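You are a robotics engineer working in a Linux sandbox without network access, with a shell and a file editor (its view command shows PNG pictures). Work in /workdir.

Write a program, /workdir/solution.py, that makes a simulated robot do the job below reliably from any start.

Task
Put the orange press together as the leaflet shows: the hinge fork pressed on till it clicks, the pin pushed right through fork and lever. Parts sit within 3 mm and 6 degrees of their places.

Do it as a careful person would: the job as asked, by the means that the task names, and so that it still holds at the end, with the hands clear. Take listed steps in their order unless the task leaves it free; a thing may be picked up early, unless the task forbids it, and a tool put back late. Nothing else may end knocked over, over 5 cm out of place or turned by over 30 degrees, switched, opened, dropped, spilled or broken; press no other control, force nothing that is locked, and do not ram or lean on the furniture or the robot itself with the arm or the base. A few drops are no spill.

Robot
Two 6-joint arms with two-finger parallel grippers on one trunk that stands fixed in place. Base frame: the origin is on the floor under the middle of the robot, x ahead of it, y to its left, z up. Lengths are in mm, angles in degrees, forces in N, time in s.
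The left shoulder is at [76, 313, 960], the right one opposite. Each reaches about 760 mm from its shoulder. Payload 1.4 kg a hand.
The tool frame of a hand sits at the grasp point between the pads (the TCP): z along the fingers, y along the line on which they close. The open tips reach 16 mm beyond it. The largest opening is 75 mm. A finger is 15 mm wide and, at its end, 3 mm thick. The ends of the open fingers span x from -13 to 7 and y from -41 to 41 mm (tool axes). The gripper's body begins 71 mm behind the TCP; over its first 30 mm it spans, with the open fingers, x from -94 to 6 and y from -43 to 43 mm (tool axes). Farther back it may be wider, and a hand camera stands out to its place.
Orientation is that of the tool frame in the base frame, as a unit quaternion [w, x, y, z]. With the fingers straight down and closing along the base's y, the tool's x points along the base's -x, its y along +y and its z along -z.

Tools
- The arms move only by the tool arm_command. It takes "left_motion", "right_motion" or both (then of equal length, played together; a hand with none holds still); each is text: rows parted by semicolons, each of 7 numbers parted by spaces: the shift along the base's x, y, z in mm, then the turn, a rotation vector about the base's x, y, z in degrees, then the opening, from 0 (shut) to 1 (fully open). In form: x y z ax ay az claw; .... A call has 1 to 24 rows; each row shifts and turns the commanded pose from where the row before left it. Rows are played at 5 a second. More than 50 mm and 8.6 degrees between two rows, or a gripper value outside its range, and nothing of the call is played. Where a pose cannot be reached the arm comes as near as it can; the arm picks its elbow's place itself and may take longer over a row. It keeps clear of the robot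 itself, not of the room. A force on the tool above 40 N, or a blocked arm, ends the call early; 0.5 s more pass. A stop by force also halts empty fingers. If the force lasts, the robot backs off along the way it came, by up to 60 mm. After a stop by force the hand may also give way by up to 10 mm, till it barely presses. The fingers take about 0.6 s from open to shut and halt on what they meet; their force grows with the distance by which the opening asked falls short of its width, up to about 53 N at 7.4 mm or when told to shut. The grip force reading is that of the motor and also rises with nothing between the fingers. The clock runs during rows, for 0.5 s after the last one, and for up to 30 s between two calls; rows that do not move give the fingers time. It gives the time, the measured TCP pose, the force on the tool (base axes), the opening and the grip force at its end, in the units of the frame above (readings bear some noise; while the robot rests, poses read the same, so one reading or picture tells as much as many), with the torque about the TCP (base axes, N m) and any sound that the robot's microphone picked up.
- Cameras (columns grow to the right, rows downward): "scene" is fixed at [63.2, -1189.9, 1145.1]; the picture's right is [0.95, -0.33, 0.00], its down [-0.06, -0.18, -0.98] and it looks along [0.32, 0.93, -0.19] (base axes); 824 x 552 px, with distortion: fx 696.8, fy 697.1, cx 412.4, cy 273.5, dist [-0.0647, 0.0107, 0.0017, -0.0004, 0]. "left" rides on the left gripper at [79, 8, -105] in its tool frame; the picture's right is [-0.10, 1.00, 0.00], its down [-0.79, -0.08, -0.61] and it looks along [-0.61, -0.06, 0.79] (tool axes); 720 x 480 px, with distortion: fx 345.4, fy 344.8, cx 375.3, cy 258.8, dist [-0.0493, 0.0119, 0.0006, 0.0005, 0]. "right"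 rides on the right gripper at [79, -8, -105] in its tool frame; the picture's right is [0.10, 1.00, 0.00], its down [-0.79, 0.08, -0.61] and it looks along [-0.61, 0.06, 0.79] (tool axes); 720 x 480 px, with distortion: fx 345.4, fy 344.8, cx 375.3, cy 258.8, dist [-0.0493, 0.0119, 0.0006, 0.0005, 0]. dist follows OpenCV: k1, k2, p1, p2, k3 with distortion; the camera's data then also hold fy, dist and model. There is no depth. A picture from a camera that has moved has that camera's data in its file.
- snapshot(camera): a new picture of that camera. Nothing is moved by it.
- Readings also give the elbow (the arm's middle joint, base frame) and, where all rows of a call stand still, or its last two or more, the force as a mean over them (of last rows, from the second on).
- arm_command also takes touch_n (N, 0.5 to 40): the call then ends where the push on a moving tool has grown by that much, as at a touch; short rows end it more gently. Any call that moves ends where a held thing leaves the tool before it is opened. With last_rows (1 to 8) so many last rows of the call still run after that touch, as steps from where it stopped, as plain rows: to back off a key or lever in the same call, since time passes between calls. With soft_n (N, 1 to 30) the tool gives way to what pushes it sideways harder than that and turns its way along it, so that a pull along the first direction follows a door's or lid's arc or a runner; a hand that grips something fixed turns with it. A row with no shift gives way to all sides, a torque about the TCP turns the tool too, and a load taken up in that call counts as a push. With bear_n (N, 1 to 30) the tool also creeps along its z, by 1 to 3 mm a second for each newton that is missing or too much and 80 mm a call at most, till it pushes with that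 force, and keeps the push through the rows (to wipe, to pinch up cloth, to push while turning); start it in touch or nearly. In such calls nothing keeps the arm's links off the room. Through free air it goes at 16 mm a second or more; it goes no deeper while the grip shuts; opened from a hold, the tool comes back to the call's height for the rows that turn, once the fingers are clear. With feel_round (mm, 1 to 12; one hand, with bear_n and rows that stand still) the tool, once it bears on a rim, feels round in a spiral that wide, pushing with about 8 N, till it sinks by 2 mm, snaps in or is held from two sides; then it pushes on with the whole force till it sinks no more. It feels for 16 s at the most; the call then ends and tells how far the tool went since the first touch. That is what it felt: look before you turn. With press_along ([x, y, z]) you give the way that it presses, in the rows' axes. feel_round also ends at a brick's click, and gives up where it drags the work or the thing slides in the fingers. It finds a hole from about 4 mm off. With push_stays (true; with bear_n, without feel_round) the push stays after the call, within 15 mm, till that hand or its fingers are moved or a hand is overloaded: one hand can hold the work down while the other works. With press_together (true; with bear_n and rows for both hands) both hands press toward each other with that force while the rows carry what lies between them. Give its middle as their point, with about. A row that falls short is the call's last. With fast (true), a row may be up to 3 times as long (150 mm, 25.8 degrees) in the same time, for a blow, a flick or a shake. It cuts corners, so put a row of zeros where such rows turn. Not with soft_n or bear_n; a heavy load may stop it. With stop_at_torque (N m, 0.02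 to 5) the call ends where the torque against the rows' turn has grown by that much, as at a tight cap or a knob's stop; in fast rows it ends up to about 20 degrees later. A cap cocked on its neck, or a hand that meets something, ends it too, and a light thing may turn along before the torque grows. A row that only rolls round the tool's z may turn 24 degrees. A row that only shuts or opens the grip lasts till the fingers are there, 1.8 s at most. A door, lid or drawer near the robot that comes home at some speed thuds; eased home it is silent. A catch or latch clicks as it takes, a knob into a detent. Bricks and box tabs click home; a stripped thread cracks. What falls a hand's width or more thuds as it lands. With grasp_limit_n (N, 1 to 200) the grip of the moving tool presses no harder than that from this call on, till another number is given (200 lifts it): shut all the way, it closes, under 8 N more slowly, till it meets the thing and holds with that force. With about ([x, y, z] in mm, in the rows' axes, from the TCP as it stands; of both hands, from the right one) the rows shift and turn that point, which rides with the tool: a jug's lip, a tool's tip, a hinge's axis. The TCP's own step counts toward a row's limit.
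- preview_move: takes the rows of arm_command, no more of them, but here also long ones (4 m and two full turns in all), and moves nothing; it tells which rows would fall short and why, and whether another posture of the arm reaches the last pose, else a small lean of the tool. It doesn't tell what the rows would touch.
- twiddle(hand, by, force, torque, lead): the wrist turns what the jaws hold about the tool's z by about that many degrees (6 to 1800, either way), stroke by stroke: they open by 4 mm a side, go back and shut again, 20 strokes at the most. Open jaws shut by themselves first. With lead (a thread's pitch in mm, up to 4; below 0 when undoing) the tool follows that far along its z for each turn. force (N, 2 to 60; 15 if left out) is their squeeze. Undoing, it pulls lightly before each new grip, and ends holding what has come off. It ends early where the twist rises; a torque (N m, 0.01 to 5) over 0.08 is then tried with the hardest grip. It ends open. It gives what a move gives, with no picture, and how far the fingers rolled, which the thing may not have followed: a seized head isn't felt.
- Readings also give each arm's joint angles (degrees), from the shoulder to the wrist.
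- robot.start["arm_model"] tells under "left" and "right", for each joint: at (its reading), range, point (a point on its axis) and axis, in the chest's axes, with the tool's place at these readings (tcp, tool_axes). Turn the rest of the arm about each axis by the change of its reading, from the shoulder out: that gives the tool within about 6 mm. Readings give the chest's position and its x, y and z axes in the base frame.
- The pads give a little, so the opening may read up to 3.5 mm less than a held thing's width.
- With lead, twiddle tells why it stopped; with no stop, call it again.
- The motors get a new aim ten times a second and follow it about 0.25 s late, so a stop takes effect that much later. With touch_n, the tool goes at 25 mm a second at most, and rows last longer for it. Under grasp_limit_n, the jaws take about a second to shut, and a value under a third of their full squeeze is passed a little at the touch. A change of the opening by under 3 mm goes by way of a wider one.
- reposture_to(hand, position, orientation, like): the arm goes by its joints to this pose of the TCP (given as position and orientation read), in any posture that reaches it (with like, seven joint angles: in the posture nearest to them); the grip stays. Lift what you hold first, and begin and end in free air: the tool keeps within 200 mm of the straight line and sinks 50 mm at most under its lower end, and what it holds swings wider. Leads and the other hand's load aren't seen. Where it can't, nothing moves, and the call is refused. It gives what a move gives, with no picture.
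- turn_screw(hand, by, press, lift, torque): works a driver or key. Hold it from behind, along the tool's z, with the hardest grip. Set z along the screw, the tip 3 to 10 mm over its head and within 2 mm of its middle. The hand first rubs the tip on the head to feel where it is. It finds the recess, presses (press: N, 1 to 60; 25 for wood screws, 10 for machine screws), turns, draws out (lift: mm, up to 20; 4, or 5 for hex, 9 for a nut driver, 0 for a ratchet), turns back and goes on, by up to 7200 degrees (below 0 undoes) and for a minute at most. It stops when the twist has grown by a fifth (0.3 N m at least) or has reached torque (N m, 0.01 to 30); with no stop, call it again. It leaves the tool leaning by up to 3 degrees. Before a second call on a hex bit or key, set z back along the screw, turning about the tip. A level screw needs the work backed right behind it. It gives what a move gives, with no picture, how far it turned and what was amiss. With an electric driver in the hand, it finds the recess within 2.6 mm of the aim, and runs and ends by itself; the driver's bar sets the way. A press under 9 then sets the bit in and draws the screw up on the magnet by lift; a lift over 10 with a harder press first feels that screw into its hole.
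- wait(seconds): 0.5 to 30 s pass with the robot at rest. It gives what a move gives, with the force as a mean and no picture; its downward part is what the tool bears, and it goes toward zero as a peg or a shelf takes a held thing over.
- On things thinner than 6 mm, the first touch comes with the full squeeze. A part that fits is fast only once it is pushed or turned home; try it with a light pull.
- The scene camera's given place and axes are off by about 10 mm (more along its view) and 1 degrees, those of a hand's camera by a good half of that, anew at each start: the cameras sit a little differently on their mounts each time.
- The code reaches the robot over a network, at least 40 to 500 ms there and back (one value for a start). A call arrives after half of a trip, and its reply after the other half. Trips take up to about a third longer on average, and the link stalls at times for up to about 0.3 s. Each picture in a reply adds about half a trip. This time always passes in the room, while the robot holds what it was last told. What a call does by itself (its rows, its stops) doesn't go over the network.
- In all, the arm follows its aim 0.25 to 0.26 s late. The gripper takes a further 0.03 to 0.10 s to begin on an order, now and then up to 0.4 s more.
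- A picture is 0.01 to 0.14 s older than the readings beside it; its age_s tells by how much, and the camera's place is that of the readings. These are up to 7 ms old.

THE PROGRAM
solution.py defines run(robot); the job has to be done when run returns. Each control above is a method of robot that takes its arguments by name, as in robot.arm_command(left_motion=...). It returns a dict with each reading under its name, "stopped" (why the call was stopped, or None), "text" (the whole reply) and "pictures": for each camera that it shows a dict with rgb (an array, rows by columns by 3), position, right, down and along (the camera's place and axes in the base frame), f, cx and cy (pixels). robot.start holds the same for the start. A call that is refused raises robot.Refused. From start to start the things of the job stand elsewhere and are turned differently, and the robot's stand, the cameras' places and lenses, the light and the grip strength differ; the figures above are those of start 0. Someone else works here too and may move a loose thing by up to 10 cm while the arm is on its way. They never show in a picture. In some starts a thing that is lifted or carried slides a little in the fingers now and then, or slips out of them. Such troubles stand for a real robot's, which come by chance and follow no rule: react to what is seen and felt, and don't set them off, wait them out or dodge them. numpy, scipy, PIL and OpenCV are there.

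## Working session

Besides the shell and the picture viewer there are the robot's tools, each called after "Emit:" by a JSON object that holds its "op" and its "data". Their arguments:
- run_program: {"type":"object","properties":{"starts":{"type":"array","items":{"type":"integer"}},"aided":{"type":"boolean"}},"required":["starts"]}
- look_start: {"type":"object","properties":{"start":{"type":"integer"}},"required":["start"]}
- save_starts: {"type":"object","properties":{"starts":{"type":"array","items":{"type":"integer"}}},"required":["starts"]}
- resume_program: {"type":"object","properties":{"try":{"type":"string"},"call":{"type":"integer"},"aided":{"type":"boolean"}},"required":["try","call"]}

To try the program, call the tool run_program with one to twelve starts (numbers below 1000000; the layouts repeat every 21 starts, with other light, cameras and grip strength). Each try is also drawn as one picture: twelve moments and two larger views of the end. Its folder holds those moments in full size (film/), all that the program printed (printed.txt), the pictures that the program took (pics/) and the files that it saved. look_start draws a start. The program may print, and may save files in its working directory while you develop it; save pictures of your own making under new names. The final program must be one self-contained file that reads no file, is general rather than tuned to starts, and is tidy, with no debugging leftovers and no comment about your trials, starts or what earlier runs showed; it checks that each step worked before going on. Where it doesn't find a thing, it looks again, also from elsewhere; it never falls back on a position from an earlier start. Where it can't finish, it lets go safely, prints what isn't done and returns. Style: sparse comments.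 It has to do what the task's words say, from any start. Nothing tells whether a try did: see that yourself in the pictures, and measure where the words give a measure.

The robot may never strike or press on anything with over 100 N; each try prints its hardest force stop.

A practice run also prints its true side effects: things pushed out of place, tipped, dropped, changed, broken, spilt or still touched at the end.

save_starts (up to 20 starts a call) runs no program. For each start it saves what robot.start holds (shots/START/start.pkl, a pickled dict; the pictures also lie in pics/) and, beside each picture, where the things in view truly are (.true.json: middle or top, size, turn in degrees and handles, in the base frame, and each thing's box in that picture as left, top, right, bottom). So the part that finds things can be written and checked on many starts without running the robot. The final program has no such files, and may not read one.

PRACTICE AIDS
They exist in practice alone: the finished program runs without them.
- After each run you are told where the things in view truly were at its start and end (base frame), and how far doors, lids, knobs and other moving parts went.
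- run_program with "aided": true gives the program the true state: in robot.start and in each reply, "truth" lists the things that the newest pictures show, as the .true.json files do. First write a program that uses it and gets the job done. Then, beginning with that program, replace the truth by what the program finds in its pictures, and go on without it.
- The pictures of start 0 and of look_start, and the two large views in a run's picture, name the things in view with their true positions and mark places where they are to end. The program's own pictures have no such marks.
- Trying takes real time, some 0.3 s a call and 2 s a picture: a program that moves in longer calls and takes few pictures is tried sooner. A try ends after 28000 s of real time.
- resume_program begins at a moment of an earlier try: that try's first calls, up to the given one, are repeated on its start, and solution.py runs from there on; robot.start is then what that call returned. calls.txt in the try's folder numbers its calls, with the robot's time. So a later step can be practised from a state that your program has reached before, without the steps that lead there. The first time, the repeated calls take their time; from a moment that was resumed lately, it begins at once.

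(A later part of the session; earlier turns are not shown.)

```bash
cd /workdir; cat dev/src/h_room.py dev/src/i_parts.py
```

```text
# ---------------------------------------------------------------- the room

class Stuck(Exception):
    pass


class Room:
    """What is known of the bench, and how the arms move over it."""

    def __init__(self, robot):
        self.arms, self.kit = [Arm(robot, side) for side in ('left', 'right')], make_kit()
        self.base, self.leaflet, self.parts = None, None, {}
        self.floor, self.clutter, self.bare = TABLE + 150, np.array([[2000., 0, 0]]), np.zeros(GRID.shape[:2], bool)
        self.rng = np.random.default_rng(0)

    def other(self, arm):
        return self.arms[arm is self.arms[0]]

    def bodies(self, *but):
        return [b for b in (self.base, self.leaflet, *self.parts.values()) if b is not None and b not in but]

    def obstacles(self, *but):
        points = [self.clutter] + [apply(b.T, b.shape.cloud(4 + 6 * (b is self.leaflet))) for b in self.bodies(*but)]
        if self.base is not None and self.leaflet is None:
            points += [apply(self.base.T @ shift(x, 100, 0), leaflet_shape().cloud(15)) for x in (-200, 80)]
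        return np.vstack(points)

    def space(self, arm):
        points = np.r_[self.obstacles(arm.load), self.other(arm).skin(self.other(arm).q)]
        if arm.load is None:
            return Space(arm, points, floor=self.floor)
        return Space(arm, points, apply(arm.hold, arm.load.shape.cloud(8)), self.floor)

    def move(self, arm, q, rest=2):
        """Takes the arm to a posture by a clear way, sending the other arm aside if need be. False if there is none."""
        arm.bias = np.eye(4)
        other, width = self.other(arm), max(arm.width, arm.opening)
        way = self.space(arm).path(arm.q, q, width)
        if way is None and other.load is None and other.parked is False and self.park(other):
            way = self.space(arm).path(arm.q, q, width)
        if way is None:
            log('no way', arm.side, np.degrees(q))  # dev
            return False
        arm.parked = False
        stopped = arm.play(np.r_[way[1:-1:2], [q]], rest)
        if arm.adrift and not stopped:
            arm.anchor()
            stopped = arm.play(q[None], 2)
        if stopped or rest and apart(arm.tool, arm.aimed)[0] > 20:
            log('move fell short', arm.side, stopped, apart(arm.tool, arm.aimed))  # dev
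            arm.steer(arm.tool)
            return False
        return True

    def park(self, arm):
        if not arm.parked:
            arm.parked = None
            arm.parked = self.move(arm, arm.joints(pose(aim(0, 10), (300, arm.sign * 430, 985)))[0], 0)
        return arm.parked

    def look_at(self, arm, target, radius, near, far, merit=lambda q: 0, ignore=(), steep=.7):
        """A view of a place from where it shows freely, or None."""
        q, cameras = viewpoints(arm, target, near, far, seed=self.rng.integers(1 << 30))
        if not len(q):
            return None
        space, others = self.space(arm), self.bodies(*ignore)
        score = merit(q) - .25 * norm(q - arm.q, axis=1) + 1.5 * np.minimum(-cameras[:, 2, 2], steep)
        picks = [k for k in np.argsort(-score)[:60] if space.clearance(q[k:k + 1], arm.width)[0] > 30][:12]
        for k in sorted(picks, key=lambda k: -score[k] - 3 * clarity(arm.imagine(cameras[k]), target, radius, others, False))[:3]:
            if self.move(arm, q[k]):
                return arm.look()

    def survey(self):
        views = []
        for arm in self.arms:
            views += self.first_sight(arm)
            for _ in range(5):
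                seen = np.array([s[0] for s in arm.sightings])
                view = self.look_at(arm, apply(self.base.T, (-50, 0, 50)), 110, 270, 400, ignore=[self.base],
                                    merit=lambda q: 1.5 * np.minimum(norm((q[:, None] - seen) * [1, 1, 1, 1, 1, .6], axis=2).min(1), 1.5))
                if view is not None:
                    views.append(view)
                    self.sight_base(view, 50 if len(seen) < 3 else 24)
            for x, y in ((620, 270), (340, 230)):
                views.append(self.look_at(arm, np.array([x, arm.sign * y, TABLE]), 130, 300, 400))
            self.park(arm)
        views = [v for v in views if v is not None]
        for view in views:
            view.T = view.arm.tools(view.q)[0] @ view.arm.mount
        mark('survey', (self, views))  # dev
        self.find_leaflet(views)
        self.find_parts(views)
        self.map_table(views)
        self.floor = TABLE

    def first_sight(self, arm):
        """Places the camera on the hand, and looks round until it has seen the base."""
        views = []
        for x, y, yaw, tilt in ((340, 170, -25, 20), (350, 60, -40, 25), (340, 200, -10, 10), (330, 220, 10, 25), (330, 50, -60, 10)):
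            if not self.move(arm, arm.joints(pose(aim(arm.sign * yaw, tilt), (x, arm.sign * y, 980)))[0]):
                continue
            views.append(arm.look())
            if len(views) == 1:
                arm.grip(0, 4)
                arm.find_mount(views + [arm.look()])
                arm.grip(75, 4)
            score, body = find(BASE, views[-1:], [], slop=5)
            if score > .6:
                if self.base is None:
                    self.base = Body(BASE.shape, pose(rot(Z, np.degrees(angle_about(Z, X, body.T[:3, 0]))), (*body.T[:2, 3], TABLE)))
                views[-1].T = self.base.T @ inv(body.T) @ views[-1].T
                self.floor = TABLE + 85
                if self.sight_base(views[-1], 8):
                    return views
        raise Stuck('the base of the press was not found')

    def sight_base(self, view, reach):
        outlines, _ = register(view, [self.base], reach, spins=(-3, 0, 3) if reach > 30 else (0,))
        if support(outlines, 150) > .6:
            view.arm.sightings.append(sighting(view, outlines, self.base))
            calibrate(self.arms, self.base)
            return True

    def find_leaflet(self, views):
        """The leaflet stands somewhere behind the base."""
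        offsets = np.stack(np.meshgrid(np.arange(-180, 181, 5.), np.arange(-50, 61, 4.), 0), -1).reshape(-1, 3) @ self.base.T[:3, :3].T
        best = []
        for yaw in np.arange(-8, 9, 2):
            body = Body(leaflet_shape(), self.base.T @ pose(rot(Z, yaw), (-62, 125, 0)), rims_only=True)
            score = sum(o.rate(o.view.project(apply(body.T, o.P) + offsets[:, None]))
                        for o in (Outline(v, body, [self.base], step=15, most=50, margin=-100) for v in views) if len(o.P))
            best.append((np.max(score), shifted(body.T, offsets[np.argmax(score)])))
        body.T = max(best, key=lambda b: b[0])[1]
        if joint_fit(body, views, [self.base]) > .4:
            self.leaflet = body

    def find_parts(self, views):
        for name in ('lever', 'ring', 'funnel', 'strainer', 'sleeve', 'fork', 'pin'):
            score, body = find(self.kit[name], views, self.bodies(), rests=self.kit[name].rests[:1])
            log('found', name, '%.2f' % score, body and apply(body.T, body.shape.middle))  # dev
            if score > .5:
                self.parts[name] = body

    def map_table(self, views):
        """Marks bare wood, where parts may be set down, and the things that are no part of the job."""
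        (wood, clay), _ = table_layers(views, lambda v: (v.wood, np.minimum(v.light, v.masks[ORANGE - 1])), self.bodies(), 0, 5)
        under = cKDTree(np.vstack([apply(b.T, b.shape.cloud(8))[:, :2] for b in self.parts.values()] or [[0, 0]])).query(GRID)[0] < 25
        self.bare = (wood > .5) | under
        clay = cv2.morphologyEx(((clay > .6) & ~under).astype(np.uint8), cv2.MORPH_OPEN, np.ones((2, 2))) > 0
        self.clutter = np.vstack([self.clutter] + [level(GRID[clay], TABLE + z) for z in (12, 30)])


# ---------------------------------------------------------------- loose parts

CARRIERS = {'funnel': 'ring', 'strainer': 'funnel', 'lever': 'fork', 'pin': 'fork'}


class Bench(Room):
    """Finding, taking and setting down the parts."""

    def __init__(self, robot):
        super().__init__(robot)
        self.seated, self.failures, self.last_seen = [], [], {}

    def built(self):
        return [self.base] + [self.parts[name] for name in self.seated]

    def missing(self):
        return [name for name in self.kit if name not in self.seated]

    def axis(self, name):
        return self.goal(name)[:3, :3] @ self.kit[name].way

    def goal(self, name):
        """The seat of a part, on what carries it."""
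        below = CARRIERS.get(name)
        if below is None:
            return self.base.T @ self.kit[name].seat
        carrier = self.parts[below].T
        if below == 'funnel':
            carrier = pose(self.base.T[:3, :3], carrier[:3, 3] + 55 * (carrier[:3, 2] - Z))
        return carrier @ inv(self.kit[below].seat) @ self.kit[name].seat

    def offset(self, name):
        """How far a part is short of its seat, how far its mouth has to go to the side (press axes), and its tilt."""
        part, goal, T = self.kit[name], self.goal(name), self.parts[name].T
        T = T @ part.twin(T, goal)
        d = part.mouth - apply(inv(goal) @ T, part.mouth)
        return d @ part.way, d - part.way * (d @ part.way), apart(T, goal)[1]

    def engaged(self, name):
        part, (along, aside, tilt) = self.kit[name], self.offset(name)
        return -4 < along < part.travel - 3.5 and norm(part.tight @ aside) < 3.5 and norm(aside) < 12 and tilt < 9

    def spots(self, name):
        """Poses on bare wood where a part may be set down for a new grasp: upright ones, then all others."""
        part, margin = self.kit[name], cv2.distanceTransform(self.bare.astype(np.uint8), cv2.DIST_L2, 3) * CELL
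        taken = cKDTree(self.obstacles(self.parts[name])[:, :2])
        leaning = [resting(part.shape, rot(Z, a) @ [.85, 0, .5]) for a in (0, 90, 180, 270) if name in ('ring', 'strainer')]
        for rests, stride in ((part.rests[:1], 10), (part.rests[1:] + leaning, 20)):
            places = GRID[::stride, ::stride][margin[::stride, ::stride] > 35]
            places = places[(places[:, 0] > 230) & (places[:, 0] < 620) & (np.abs(places[:, 1]) < 380)]
            poses = [pose(rot(Z, yaw), (*p, TABLE)) @ shift(-apply(rest, part.anchor) * [1, 1, 0]) @ rest
                     for p in places[taken.query(places)[0] > 45] for rest in rests for yaw in range(0, 360 // part.turns(rest), 30)]
            cells = [np.rint((apply(T, part.shape.cloud(25))[:, :2] - GRID[0, 0]) / CELL).astype(int) for T in poses]
            yield [T for T, c in zip(poses, cells) if margin[tuple(np.clip(c, 0, np.array(margin.shape) - 1).T)].min() > 10]

    def handicap(self, name, arm):
        """Costs for the grasps that are like ones that have failed."""
        G = np.array([g.T for g in self.kit[name].grasps])
        near = [norm((G - T)[:, :3] / [.6, .6, .6, 25], axis=(1, 2)) for who, what, T in self.failures if (who, what) == (arm, name)]
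        return sum(2.5 * np.exp(-d ** 2) for d in near)

    def lose(self, name):
        body = self.parts.pop(name, None)
        if body is not None:
            self.last_seen[name] = apply(body.T, body.shape.middle)

    def respot(self, name, view):
        """Refits a loose part in a new view, searching round its last place if it is not there."""
        part, body = self.kit[name], self.parts[name]
        others, fresh = self.bodies(body), Body(body.shape, body.T, body.rest)
        middle = apply(body.T, body.shape.middle)
        if body.rest is None:
            self.align(view)
        outline = Outline(view, fresh, others, step=5, most=120)
        if len(outline.P) > 8:
            pixels, _ = slide([outline], 8 if body.rest is None else 24)
            fresh.T = shifted(fresh.T, view.T[:3, :2] @ (pixels / view.f * np.median(outline.place()[0][:, 2])))
        outlines, _ = fit([(view, fresh)], [steady(fresh, .3 if body.rest is None else 1.3)], others, (9, 6, 4, 3, 2, 2))
        score = support(outlines)
        log('respot', name, '%.2f' % score, gap(body.T, fresh.T) * DEG); shot('respot', outlines)  # dev
        if score < .6:
            score, fresh = max((score, fresh), find(part, [view], others, middle, 160), key=lambda t: t[0])
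            log('  search', '%.2f' % score, gap(body.T, fresh.T) * DEG)  # dev
        if score > .5:
            twin = part.twin(fresh.T, body.T)
            body.T, body.rest = fresh.T @ twin, None if fresh.rest is None else fresh.rest @ twin
            return True
        self.lose(name)

    def align(self, view):
        """Corrects an arm by its view of the press, if that shows enough of it."""
        others, start = self.bodies(), view.T
        if sum(len(Outline(view, b, others).P) for b in self.built()) > 60:
            outlines, _ = register(view, self.built(), 20, others, mm=2.5, degrees=.7)
            if support(outlines) > .5:
                view.arm.trust(view)
            else:
                view.T = start

    def seek_on_press(self, name):
        """Looks for a part on the way to its seat."""
        part, goal, axis = self.kit[name], self.goal(name), self.axis(name)
        views = [self.look_at(arm, apply(goal, part.shape.middle), 60, 200, 330, ignore=self.built()) for arm in self.arms]
        views, others, best = [v for v in views if v is not None], self.bodies(), (.6, None)
        for view in views:
            self.align(view)
        bodies = [Body(part.shape, shifted(goal, -axis * d), None) for d in np.arange(0, part.travel, 4)]
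        ratings = [sum(slide([Outline(v, b, others, step=5, most=120)], 4)[1] for v in views) for b in bodies]
        for k in np.argsort(ratings)[-3:] if views else ():
            outlines, _ = fit([(v, bodies[k]) for v in views], [steady(bodies[k], .5)], others, (8, 5, 3, 2, 2))
            best = max(best, (support(outlines), bodies[k]), key=lambda t: t[0])
            log('on press', name, k, '%.2f' % support(outlines)); shot('press', outlines)  # dev
        return best[1], views

    def seek(self, name):
        """Looks for a part from above, near its last place first and then all over the bench."""
        part, middle, body, views = self.kit[name], self.last_seen.get(name), None, []
        places = [(x, y, TABLE) for x in (380, 600) for y in (-250, 0, 250)]
        self.floor = TABLE + 85
        if middle is not None:
            if norm((middle - apply(self.base.T, (-40, 0, 0)))[:2]) < 110 and set(self.seated) >= set(list(self.kit)[:list(self.kit).index(name)]):
                body, views = self.seek_on_press(name)
            middle = np.r_[middle[:2], TABLE]
            places = [middle] * 3 + sorted(places, key=lambda p: norm(p - middle))
        for place in np.array(places if body is None else []):
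            known = np.array([v.T[:3, 3] for v in views[-2:]] + [np.zeros(3)])
            for arm in sorted(self.arms, key=lambda a: -a.sign * place[1]):
                fresh = lambda q: np.minimum(norm((arm.tools(q) @ arm.mount)[:, None, :3, 3] - known, axis=2).min(1), 150) / 100
                view = self.look_at(arm, place, 110, 260, 380, fresh)
                if view is not None:
                    views = views[-2:] + [view]
                    break
            score, body = find(part, views, self.bodies(), place, 330) if views else (0, None)
            log('seek', name, '%.2f' % score, body and (apply(body.T, body.shape.middle), body.T[2, :3]))  # dev
            mark('seek_' + name, (self, views, place))  # dev
            if score > (.75 if len(views) == 1 else .55):
                break
            body = None
        self.floor = TABLE
        if body is None:
            raise Stuck(f'the {name} was not found')
        self.parts[name] = body

    def take(self, name, leg):
        """Grips a part. False if it was not where the plan had it, or was missed."""
        arm, grasp, body = leg.arm, leg.grasp, self.parts[name]
        above = backed(leg.origin @ grasp.T, leg.way_in, 55)
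        arm.opening = grasp.open
        if not self.move(arm, arm.joints(above)[0]):
            self.failures.append((arm, name, grasp.T))
            return False
        for looks in range(4):
            found = self.respot(name, arm.look())
            wanted = body.T @ grasp.T
            if not found or apart(leg.origin @ grasp.T, wanted)[0] > 18 or apart(leg.origin, body.T)[1] > 10:
                self.failures += [(arm, name, grasp.T)] * (looks > 0 or not found)
                arm.steer(above)
                return False
            miss = gap(np.eye(4), inv(wanted) @ arm.tool)
            log('take miss', miss * DEG)  # dev
            if looks == 3 or norm(miss / [2.5, 1.5, 2, .05, .08, .05]) < 1.2:
                break
            if norm(miss[:3]) > 25:
                arm.steer(backed(wanted, leg.way_in, 30), rest=0)
            arm.settle(wanted)
        hold = inv(arm.tool) @ body.T
        arm.grip(0, 4)
        log('gripped', arm.width, arm.reply[arm.side + '_grip_force'])  # dev
        if abs(arm.width + 1 - grasp.width) > 4.5 or arm.width < .5:
            arm.grip(grasp.open, 3)
            arm.steer(above)
            self.failures.append((arm, name, grasp.T))
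            return False
        slip = gap(np.eye(4), hold @ grasp.T) * [1, 0, 1, 0, 1, 0]
        arm.load, arm.hold, arm.pinch = body, nudge(np.eye(4), slip) @ inv(grasp.T), arm.width
        arm.weight = self.kit[name].weight
        return True

    def feel(self, arm):
        """Finds how a part sits in the hand. False if that cannot be seen."""
        view, body, best = arm.look(), arm.load, (.4, None)
        for turns in ([0], np.arange(-60, 61, 5)):
            trials = []
            for turn in turns:
                body.T = arm.tool @ pose(rot(Y, turn), 6 * Z) @ shift(-6 * Z) @ arm.hold
                pixels, rating = slide([Outline(view, body, step=5, most=120)], 10 if len(turns) == 1 else 30)
                depth = apply(inv(view.T), arm.tool[:3, 3])[2]
                trials.append((rating, shifted(body.T, view.T[:3, :2] @ (pixels / view.f * depth))))
            for _, body.T in sorted(trials, key=lambda t: -t[0])[:3]:
                outlines, _ = fit([(view, body)], [self.in_hand(view, 1 if len(turns) == 1 else 4)], (), (9, 6, 4, 3, 2, 2))
                best = max(best, (support(outlines), body.T), key=lambda t: t[0])
                log('feel %.2f' % support(outlines), gap(np.eye(4), inv(arm.tool) @ body.T @ inv(arm.hold)) * DEG); shot('feel', outlines)  # dev
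            if best[0] > .6:
                break
        if best[1] is not None:
            arm.hold = inv(arm.tool) @ best[1]
        body.T = arm.tool @ arm.hold
        if best[0] < .6:
            arm.play([])
        return best[1] is not None

    def in_hand(self, view, slop=1.):
        arm, mm, degrees = view.arm, np.array([2.5 * slop, .7, 2.5 * slop]), np.array([2, 5 * slop, 2])
        return Tie(arm.load, mm, degrees, view, np.eye(4), inv(arm.hold), inv(arm.mount))

    def carry(self, arm, T):
        """Takes the held part to the pose T. False if there is no way or its hold is unclear."""
        return any(self.move(arm, arm.joints(T @ inv(arm.hold))[0]) for _ in range(2)) and self.feel(arm)

    def let_go(self, arm, width, way):
        """Eases the arm, opens the fingers and draws them away."""
        arm.weight = 0
        arm.steer(arm.tool)
        arm.load = None
        arm.grip(width, 3)
        arm.steer(backed(arm.tool, way, 55), 8)

    def put_back(self, name, leg):
        arm, T = leg.arm, leg.origin @ leg.grasp.T
        self.failures.append((arm, name, leg.grasp.T))
        log('put back')  # dev
        if self.parts[name].rest is not None and self.move(arm, arm.joints(backed(T, leg.way_in, 55))[0]):
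            arm.steer(T, 5, touch_n=8)
            self.let_go(arm, leg.grasp.open, leg.way_in)
        else:
            self.put_away(name, arm)
        self.lose(name)

    def put_away(self, name, arm):
        """Lowers a held part, turned as it is, onto the nearest bare wood that the arm can get to."""
        body = self.parts[name]
        points = apply(body.T, body.shape.cloud(12))
        middle, low = points.mean(0), min(points[:, 2].min(), arm.tool[2, 3] - 18)
        margin = cv2.distanceTransform(self.bare.astype(np.uint8), cv2.DIST_L2, 3) * CELL
        places = GRID[::6, ::6][margin[::6, ::6] > 50]
        room = np.minimum(cKDTree(self.obstacles(body)[:, :2]).query(places)[0] - body.shape.radius, 50)
        for p in places[np.argsort(norm(places - middle[:2], axis=1) - 8 * room)]:
            T = shifted(arm.tool, np.r_[p - middle[:2], TABLE - low])
            q = arm.joints(np.array([shifted(T, 45 * Z), T]))
            if arm.slack(q).min() > 0 and self.space(arm).clearance(q[:1], 75)[0] > 15 and self.move(arm, q[0]):
                arm.steer(T, 5, touch_n=8)
                break
        self.let_go(arm, arm.width + 24, 0)

    def set_down(self, name, leg):
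        arm, body = leg.arm, self.parts[name]
        if not self.carry(arm, backed(leg.target @ inv(arm.hold), leg.way_out, 40) @ arm.hold):
            return False
        wanted = leg.target @ inv(arm.hold)
        arm.settle(shifted(wanted, 5 * Z), 1.5, 2)
        arm.steer(shifted(wanted, -4 * Z), 2.5)
        log('set down', gap(wanted, arm.tool) * DEG)  # dev
        self.let_go(arm, leg.grasp.open, leg.way_out)
        body.T, body.rest = leg.target, shifted(leg.target, -np.r_[leg.target[:2, 3], TABLE])
        self.respot(name, arm.look())
        return True
```

```bash
cd /workdir; cat dev/src/j_job.py dev/src/g_find.py; cat dev/build.py
```

```text
# ---------------------------------------------------------------- the job

HOVER = 10.


class Unsure(Exception):
    pass


class Job(Bench):
    def __init__(self, robot):
        super().__init__(robot)
        self.clicked = False

    def post_observer(self, name, leg):
        """Puts the free hand's camera where it sees the joint across the holding hand's line of sight."""
        arm, part, axis, goal = leg.arm, self.kit[name], self.axis(name), self.goal(name)
        eye, focus = self.other(arm), apply(goal, part.mouth) - axis * part.travel
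        blind = focus - (arm.tool @ arm.mount)[:3, 3]
        tight = part.tight @ goal[:3, :3].T
        blind = unit(blind @ tight.T @ tight)
        q, cameras = viewpoints(eye, focus - 15 * Z, 170, 330, 2500, self.rng.integers(1 << 30))
        ray = focus - cameras[:, :3, 3]
        score = 2 * norm(cross(unit(ray), blind), axis=1) - 2 * np.abs(unit(ray)[:, 2] + .4) - norm(ray, axis=1) / 250 - .1 * norm(q - eye.q, axis=1)
        seat = goal @ inv(arm.hold)
        swept = [arm.skin(k) for k in arm.joints(np.array([arm.tool, seat, backed(seat, leg.way_out, 55)])) if np.isfinite(k).all()]
        space = Space(eye, np.vstack([self.obstacles(), *swept]), floor=TABLE + 40)
        hand = [Body(arm.fingers, arm.tool)]
        picks = [k for k in np.argsort(-score)[:150] if space.clearance(q[k:k + 1], eye.width)[0] > 25][:20]
        for k in sorted(picks, key=lambda k: -score[k] - 2 * clarity(eye.imagine(cameras[k]), focus, 40, hand, False))[:4]:
            if self.move(eye, q[k]):
                return [arm, eye]
        return [arm]

    def measure(self, name, arms, far=False):
        """Fits a part and the press in fresh views; the first arm may hold the part. Returns the part's support."""
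        body, built, arm = self.parts[name], self.built(), arms[0]
        views = [a.look() for a in arms]
        poses, hand = [v.T for v in views], Body(arm.fingers, arm.tool)
        others = self.bodies() + [hand]
        for view in views if far else ():
            self.align(view)
        hand.T = views[0].T @ inv(arm.mount)
        if arm.load is body:
            body.T = hand.T @ arm.hold
        ties = [Tie(v, 2, .5, T=T) for v, T in zip(views, poses)] + [Tie(b, .6, .6) for b in built[1:]]
        ties += [self.in_hand(views[0], .6) if arm.load is body else steady(body, .5)]
        outlines, _ = fit([(v, b) for v in views for b in built + [body]], ties, others, (8, 5, 3, 2, 2))
        for view in views:
            if support([o for o in outlines if o.view is view]) > .4:
                view.arm.trust(view)
        if arm.load is body:
            arm.hold = inv(arm.tool) @ body.T
        log('measure', ' '.join('%.2f/%d' % (o.support(), len(o.P)) for o in outlines), *[gap(T, v.T)[:3] for v, T in zip(views, poses)]); shot('measure', outlines, body)  # dev
        return support([o for o in outlines if o.body is body])

    def track(self, name, arms, far=False):
        """The offset of the held part from its seat, as seen now."""
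        if self.measure(name, arms, far) < .5:
            self.feel(arms[0])
            if self.measure(name, arms, True) < .35:
                raise Unsure
        return self.offset(name)

    def short(self, name, arm, distance):
        """The tool pose that holds a part so far short of its seat."""
        return shifted(self.goal(name), -self.axis(name) * distance) @ inv(arm.hold)

    def poise(self, name, arms, aim):
        """Holds the mouth of a part just short of the seat's, off to the side by aim. Returns how far it has to go."""
        arm, part, R = arms[0], self.kit[name], self.goal(name)[:3, :3]
        weights = (.75 * part.tight.T @ part.tight + .25 * np.eye(3)) @ R.T
        for _ in range(3):
            T = shifted(self.short(name, arm, part.travel + 3), R @ aim)
            miss = arm.settle(T, .55, 14, R @ part.way, apply(arm.hold, part.mouth), weights)
            along, aside, tilt = self.track(name, arms)
            log('poised %.1f' % miss, '%.1f' % (along - part.travel), aside, '%.1f' % tilt)  # dev
            if norm(weights @ R @ (aside + aim)) < .8:
                break
        return along - part.travel

    def enter(self, name, leg, arms):
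        """Starts the held part on its way into the seat, trying round the place where it seems to be."""
        arm, part, axis = arms[0], self.kit[name], self.axis(name)
        tight = part.tight @ self.goal(name)[:3, :3].T
        for attempt in range(8):
            if attempt in (3, 6):
                arms[:] = self.post_observer(name, leg)
            aim = (attempt % 3 > 0) * 1.2 * np.array([np.cos(attempt * np.pi), np.sin(attempt * 2.)])[:len(tight)]
            ahead = self.poise(name, arms, aim @ part.tight)
            poised = shifted(arm.aimed, axis * ahead)
            for depth, radius in ((8, 0), (13, 4), (16, 7))[:len(tight) + 1]:
                pressed = shifted(poised, axis * depth)
                if radius:
                    ring = circle(radius, 10)[:, :len(tight)] @ tight
                    arm.play(arm.joints(np.array([shifted(pressed, d) for d in [*ring, *ring[:2], 0 * axis]])))
                else:
                    arm.steer(pressed, 2)
                along, aside, tilt = self.track(name, arms)
                log('entered', radius, '%.1f' % (along - part.travel), aside, '%.1f' % tilt, arm.force)  # dev
                if along < part.travel - 4:
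                    return True
                if norm(part.tight @ aside) > 2.5:
                    break
        return False

    def push_home(self, name, arms):
        """Pushes ever harder until the part is in its seat; the fork has to click."""
        arm, part, arms[0].heard = arms[0], self.kit[name], ''
        stop = self.goal(name)[:3, :3] @ part.stop
        for more in (5, 12, 20, 30, 45):
            stopped = arm.steer(shifted(self.short(name, arm, -more), stop * (3 + more) / 2), 6)
            log('home by reading', more, stopped, self.offset(name), arm.force, arm.heard)  # dev
            along, aside, tilt = self.track(name, arms, True)
            log('home', '%.1f' % along, aside, '%.1f' % tilt)  # dev
            self.clicked |= name == 'fork' and ('snap' in arm.heard or more == 45 and along < 1)
            if self.clicked if name == 'fork' else along < 1.5 and aside @ part.stop < .8:
                break

    def fit_on(self, name, leg):
        arm, body = leg.arm, self.parts[name]
        arm.hold = arm.hold @ inv(leg.target) @ self.goal(name)
        body.T = arm.tool @ arm.hold
        engaged, hover = self.engaged(name), self.kit[name].travel + HOVER
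        if not engaged and not self.carry(arm, self.short(name, arm, hover) @ arm.hold):
            return False
        arms = self.post_observer(name, leg)
        mark('hover_' + name, (self, leg, arms))  # dev
        try:
            self.track(name, arms, True)
            if not engaged and not self.enter(name, leg, arms):
                raise Unsure
            self.push_home(name, arms)
        except Unsure:
            log('UNSURE')  # dev
            arm.steer(shifted(arm.tool, -self.axis(name) * max(hover + 15 - self.offset(name)[0], 10)))
            return False
        self.let_go(arm, leg.grasp.width + 14, leg.way_out)
        body.rest = None
        if self.measure(name, arms, True) < .3:
            self.lose(name)
        return True

    def in_seat(self, name, slack=1.):
        along, aside, tilt = self.offset(name)
        log('seat?', name, '%.1f' % along, aside, '%.1f' % tilt)  # dev
        return max(abs(along) / 2.2, norm(aside) / 2.5, tilt / 4.5) < slack and (self.clicked or name != 'fork')

    def advance(self, name):
        """One carry of a part toward its seat."""
        part, body = self.kit[name], self.parts[name]
        goals = [self.goal(name) @ S for S in part.alike]
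        leg = plan_leg(self.arms, part, body.T, goals, self.axis(name), self.spots(name), self.obstacles(body),
                       self.bodies(body), lambda arm: self.handicap(name, arm))
        if leg is None:
            raise Stuck(f'the {name} cannot be reached')
        log('leg', name, leg.arm.side, 'hops', leg.hops, 'cost %.1f' % leg.cost, 'grasp', leg.grasp.T[:3, 3], leg.grasp.T[:3, 1], leg.grasp.T[:3, 2], leg.way_in, leg.way_out)  # dev
        arm = leg.arm
        self.park(self.other(arm))
        if not self.take(name, leg):
            return
        if not (leg.final and self.engaged(name)):
            arm.steer(backed(arm.aimed, leg.way_in, 45), 8)
        if not (self.feel(arm) and (self.fit_on if leg.final else self.set_down)(name, leg)):
            self.put_back(name, leg)

    def mount(self, name):
        for _ in range(20):
            mark('plan_' + name, self)  # dev
            if name not in self.parts:
                self.seek(name)
            if self.in_seat(name):
                return self.seated.append(name)
            try:
                self.advance(name)
            except Dropped:
                log('DROPPED', name, apply(self.parts[name].T, self.parts[name].shape.middle))  # dev
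                for arm in self.arms:
                    arm.load = None
                self.lose(name)
        raise Stuck(f'the {name} could not be fitted')

    def inspect(self):
        """Looks the press over from both sides, and strikes off the parts that are not in their seats."""
        middle, built = apply(self.base.T, (-50, 0, 110)), self.built()
        views = [self.look_at(arm, middle, 100, 230, 330, ignore=built, steep=.4) for arm in self.arms]
        views = [view for view in views if view is not None]
        for view in views:
            self.align(view)
        ties = [Tie(v, 2, .5) for v in views] + [Tie(b, 2, 2) for b in built[1:]]
        outlines, _ = fit([(v, b) for v in views for b in built], ties, self.bodies(), (8, 5, 3, 2, 2))
        shot('inspect', outlines)  # dev
        for name in self.seated[:]:
            own = [o for o in outlines if o.body is self.parts[name]]
            log('inspect', name, '%.2f' % support(own), sum(len(o.P) for o in own))  # dev
            if CARRIERS.get(name) in self.missing() or sum(len(o.P) for o in own) > 40 and support(own) < .3:
                self.seated.remove(name)
                self.lose(name)
            elif not self.in_seat(name, 1.2):
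                self.seated.remove(name)

    def work(self):
        if self.base is None:
            self.survey()
        for _ in range(12):
            name = self.missing()[0]
            self.mount(name)
            if name in ('fork', 'lever', 'pin'):
                self.inspect()
            if not self.missing():
                return
        raise Stuck('the parts do not stay in their seats')

    def leave(self):
        """Sets down what is still held, and takes the hands away."""
        for arm in self.arms:
            for name in [name for name, body in self.parts.items() if body is arm.load]:
                with suppress(Dropped):
                    self.put_away(name, arm)
            arm.load = None
        for arm in self.arms:
            self.park(arm)


def run(robot):
    job = Job(robot)
    try:
        job.work()
    except (Stuck, robot.Refused) as trouble:
        print(f"Not done: {', '.join(job.missing())} ({trouble}).")
    finally:
        job.leave()


# ---------------------------------------------------------------- finding things on the table

CELL = 5.
GRID = np.stack(np.meshgrid(np.arange(150, 900, CELL), np.arange(-560, 560, CELL), indexing='ij'), -1)


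def table_layers(views, images, others, height, margin=2):
    """Images of each view laid out on the table's grid and averaged, and how many views show each cell."""
    total, count = 0, 0
    for view in views:
        C = apply(inv(view.T), np.dstack([GRID, np.full(GRID.shape[:2], TABLE + height)]))
        uv = view.pixel(C)
        shown = ((C[..., 2] > 40) * view.inside(uv) * (1 - share(view.cover(others, margin), uv)))
        total, count = total + np.array([share(image, uv) * shown for image in images(view)]), count + shown
    return total / (count + .01), count


def seeds(part, rest, views, others, centre, radius, count):
    """Places where the views agree on a patch of the part's colour and size with wood round it."""
    def blur(layer, mm):
        return cv2.GaussianBlur(layer * weight, (0, 0), mm / CELL) / (cv2.GaussianBlur(weight, (0, 0), mm / CELL) + .15)

    height = apply(rest, part.anchor)[2]
    (colour, wood), seen = table_layers(views, lambda v: (v.masks[part.colour - 1], v.wood), others, height)
    weight = seen / (seen + .25 * len(views) ** .5)
    score = (blur(colour, part.size / 3.5) - blur(colour, part.size)) * ramp(blur(wood, part.size + 15), .1, .45)
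    score *= norm(GRID - centre[:2], axis=2) < radius
    found = []
    while len(found) < count and score.max() > .06:
        found.append(GRID.reshape(-1, 2)[score.argmax()])
        score *= norm(GRID - found[-1], axis=2) > max(part.size * .7, 22)
    return [np.r_[p, TABLE + height] for p in found]


def steady(body, slop=1.):
    """Ties a loose body to lying on the table as body.rest has it or, without a rest, to where it is."""
    if body.rest is None:
        return Tie(body, 8 * slop, 8 * slop)
    flat = pose(rot(Z, heading(body.T @ inv(body.rest))) @ body.rest[:3, :3], (*body.T[:2, 3], TABLE + body.rest[2, 3]))
    degrees = slop * (.7 if np.abs(body.rest[2, :3]).max() > .999 or body.shape.radius < 35 else 3)
    middle = shift(body.shape.middle)
    return Tie(body, (25, 25, 1.5 * slop), (degrees, degrees, 25), T=flat @ middle, at=middle)


def clarity(view, point, radius, others, by_size=True):
    """How large and how freely a ball round the point shows in a view."""
    ball = unit(np.random.default_rng(0).normal(size=(40, 3))) * radius * [.7, .7, .3] + point
    C = apply(inv(view.T), ball)
    free = (C[:, 2] > 40) & view.inside(view.pixel(C)) & (cast(view, view.occluders(others), C / C[:, 2:])[0] > C[:, 2])
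    return free.mean() ** 3 * (300 / norm(point - view.T[:3, 3])) ** by_size


def hunt(part, rest, seed, view, others, slop=1.):
    """Fits of the part, lying as rest, near a seed point in one view: (support, body), the best first."""
    def placed(yaw, at):
        return Body(part.shape, pose(rot(Z, yaw), at) @ shift(-apply(rest, part.anchor)) @ rest, rest)

    def trial(yaw, at, reach):
        outline = Outline(view, placed(yaw, at), others, step=4, most=90)
        pixels, score = slide([outline], reach) if len(outline.P) > 10 else (0, 0)
        return score * len(outline.P) ** .3, yaw, view.onto(view.project(at) + pixels, at[2])[0]

    span = 360 / part.turns(rest)
    reach = 16 if slop < 2 and rest is part.rests[0] else 26
    step = span / np.ceil(span / min(900 / part.shape.radius, 15)) if span > 20 else span
    trials = sorted((trial(yaw, seed, reach) for yaw in np.arange(0, span - 1, step)), key=lambda t: -t[0])
    fits, tried = [], []
    for _, yaw, at in trials:
        if len(fits) < 3 and all(abs((yaw - other + span / 2) % span - span / 2) > 1.5 * step for other in tried):
            tried.append(yaw)
            _, yaw, at = max((trial(yaw + d * step, at, 8) for d in (np.arange(-2, 3) / 4 if span > 20 else [0])), key=lambda t: t[0])
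            body = placed(yaw, at)
            reaches = (12, 8, 6, 4, 3, 2, 2) if slop > 2 else (7, 4, 3, 2, 2)
            fits.append((support(fit([(view, body)], [steady(body, slop)], others, reaches)[0]), body))
    return sorted(fits, key=lambda t: -t[0])


def find(part, views, others, centre=np.zeros(3), radius=2000, rests=None, slop=1., enough=.62):
    """The best fit of a part on the table in these views: its support and its body."""
    best, rests = (0, None), rests or part.rests
    places = [seeds(part, rest, views, others, centre, radius, 5 if len(rests) == 1 else 3) for rest in rests]
    for rank in range(5):
        for rest, seed in [(rest, found[rank]) for rest, found in zip(rests, places) if rank < len(found)]:
            clear = np.array([clarity(v, seed, part.shape.radius, others) for v in views])
            ranked = [views[k] for k in np.argsort(-clear)[:3] if clear[k] > .25 * clear.max()]
            for score, body in hunt(part, rest, seed, ranked[0], others, slop)[:2] if ranked else []:
                if len(ranked) > 1 and score > .25:
                    score = joint_fit(body, ranked, others)
                best = max(best, (score, body), key=lambda t: t[0])
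        if best[0] > enough:
            break
    return best


def joint_fit(body, views, others):
    """Fits a body on the table to several views, whose cameras may give a little. Returns the support."""
    poses = [v.T for v in views]
    ties = [steady(body)] + [Tie(v, 1., .25) for v in views]
    outlines, _ = fit([(v, body) for v in views], ties, others, (7, 4, 3, 2, 2))
    score = support(outlines)
    for v, T in zip(views, poses):
        v.T = T
    return score
"""python build.py [final | NAME=VALUE ...]: joins src/*.py into sol.py (library) and ../solution.py."""
import glob, sys, os
os.chdir(os.path.dirname(os.path.abspath(__file__)))
text = ''.join(open(f).read() for f in sorted(glob.glob('src/*.py')))
open('sol.py', 'w').write(text)
args = sys.argv[1:]
if args == ['final']:
    text = ''.join(l for l in text.splitlines(True) if not l.rstrip().endswith('# dev'))
    open('../solution.py', 'w').write(text)
elif args and args != ['lib']:
    extra = [a for a in args if a.endswith('.py')]
    head = '\n\n' + open('dbg.py').read() + '\n' + open('wrap.py').read() + '\n'
    open('../solution.py', 'w').write(text + head + ''.join(a + '\n' for a in args if '=' in a) + ''.join(open(f).read() for f in extra))
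print(len(text.splitlines()), 'lines')
```

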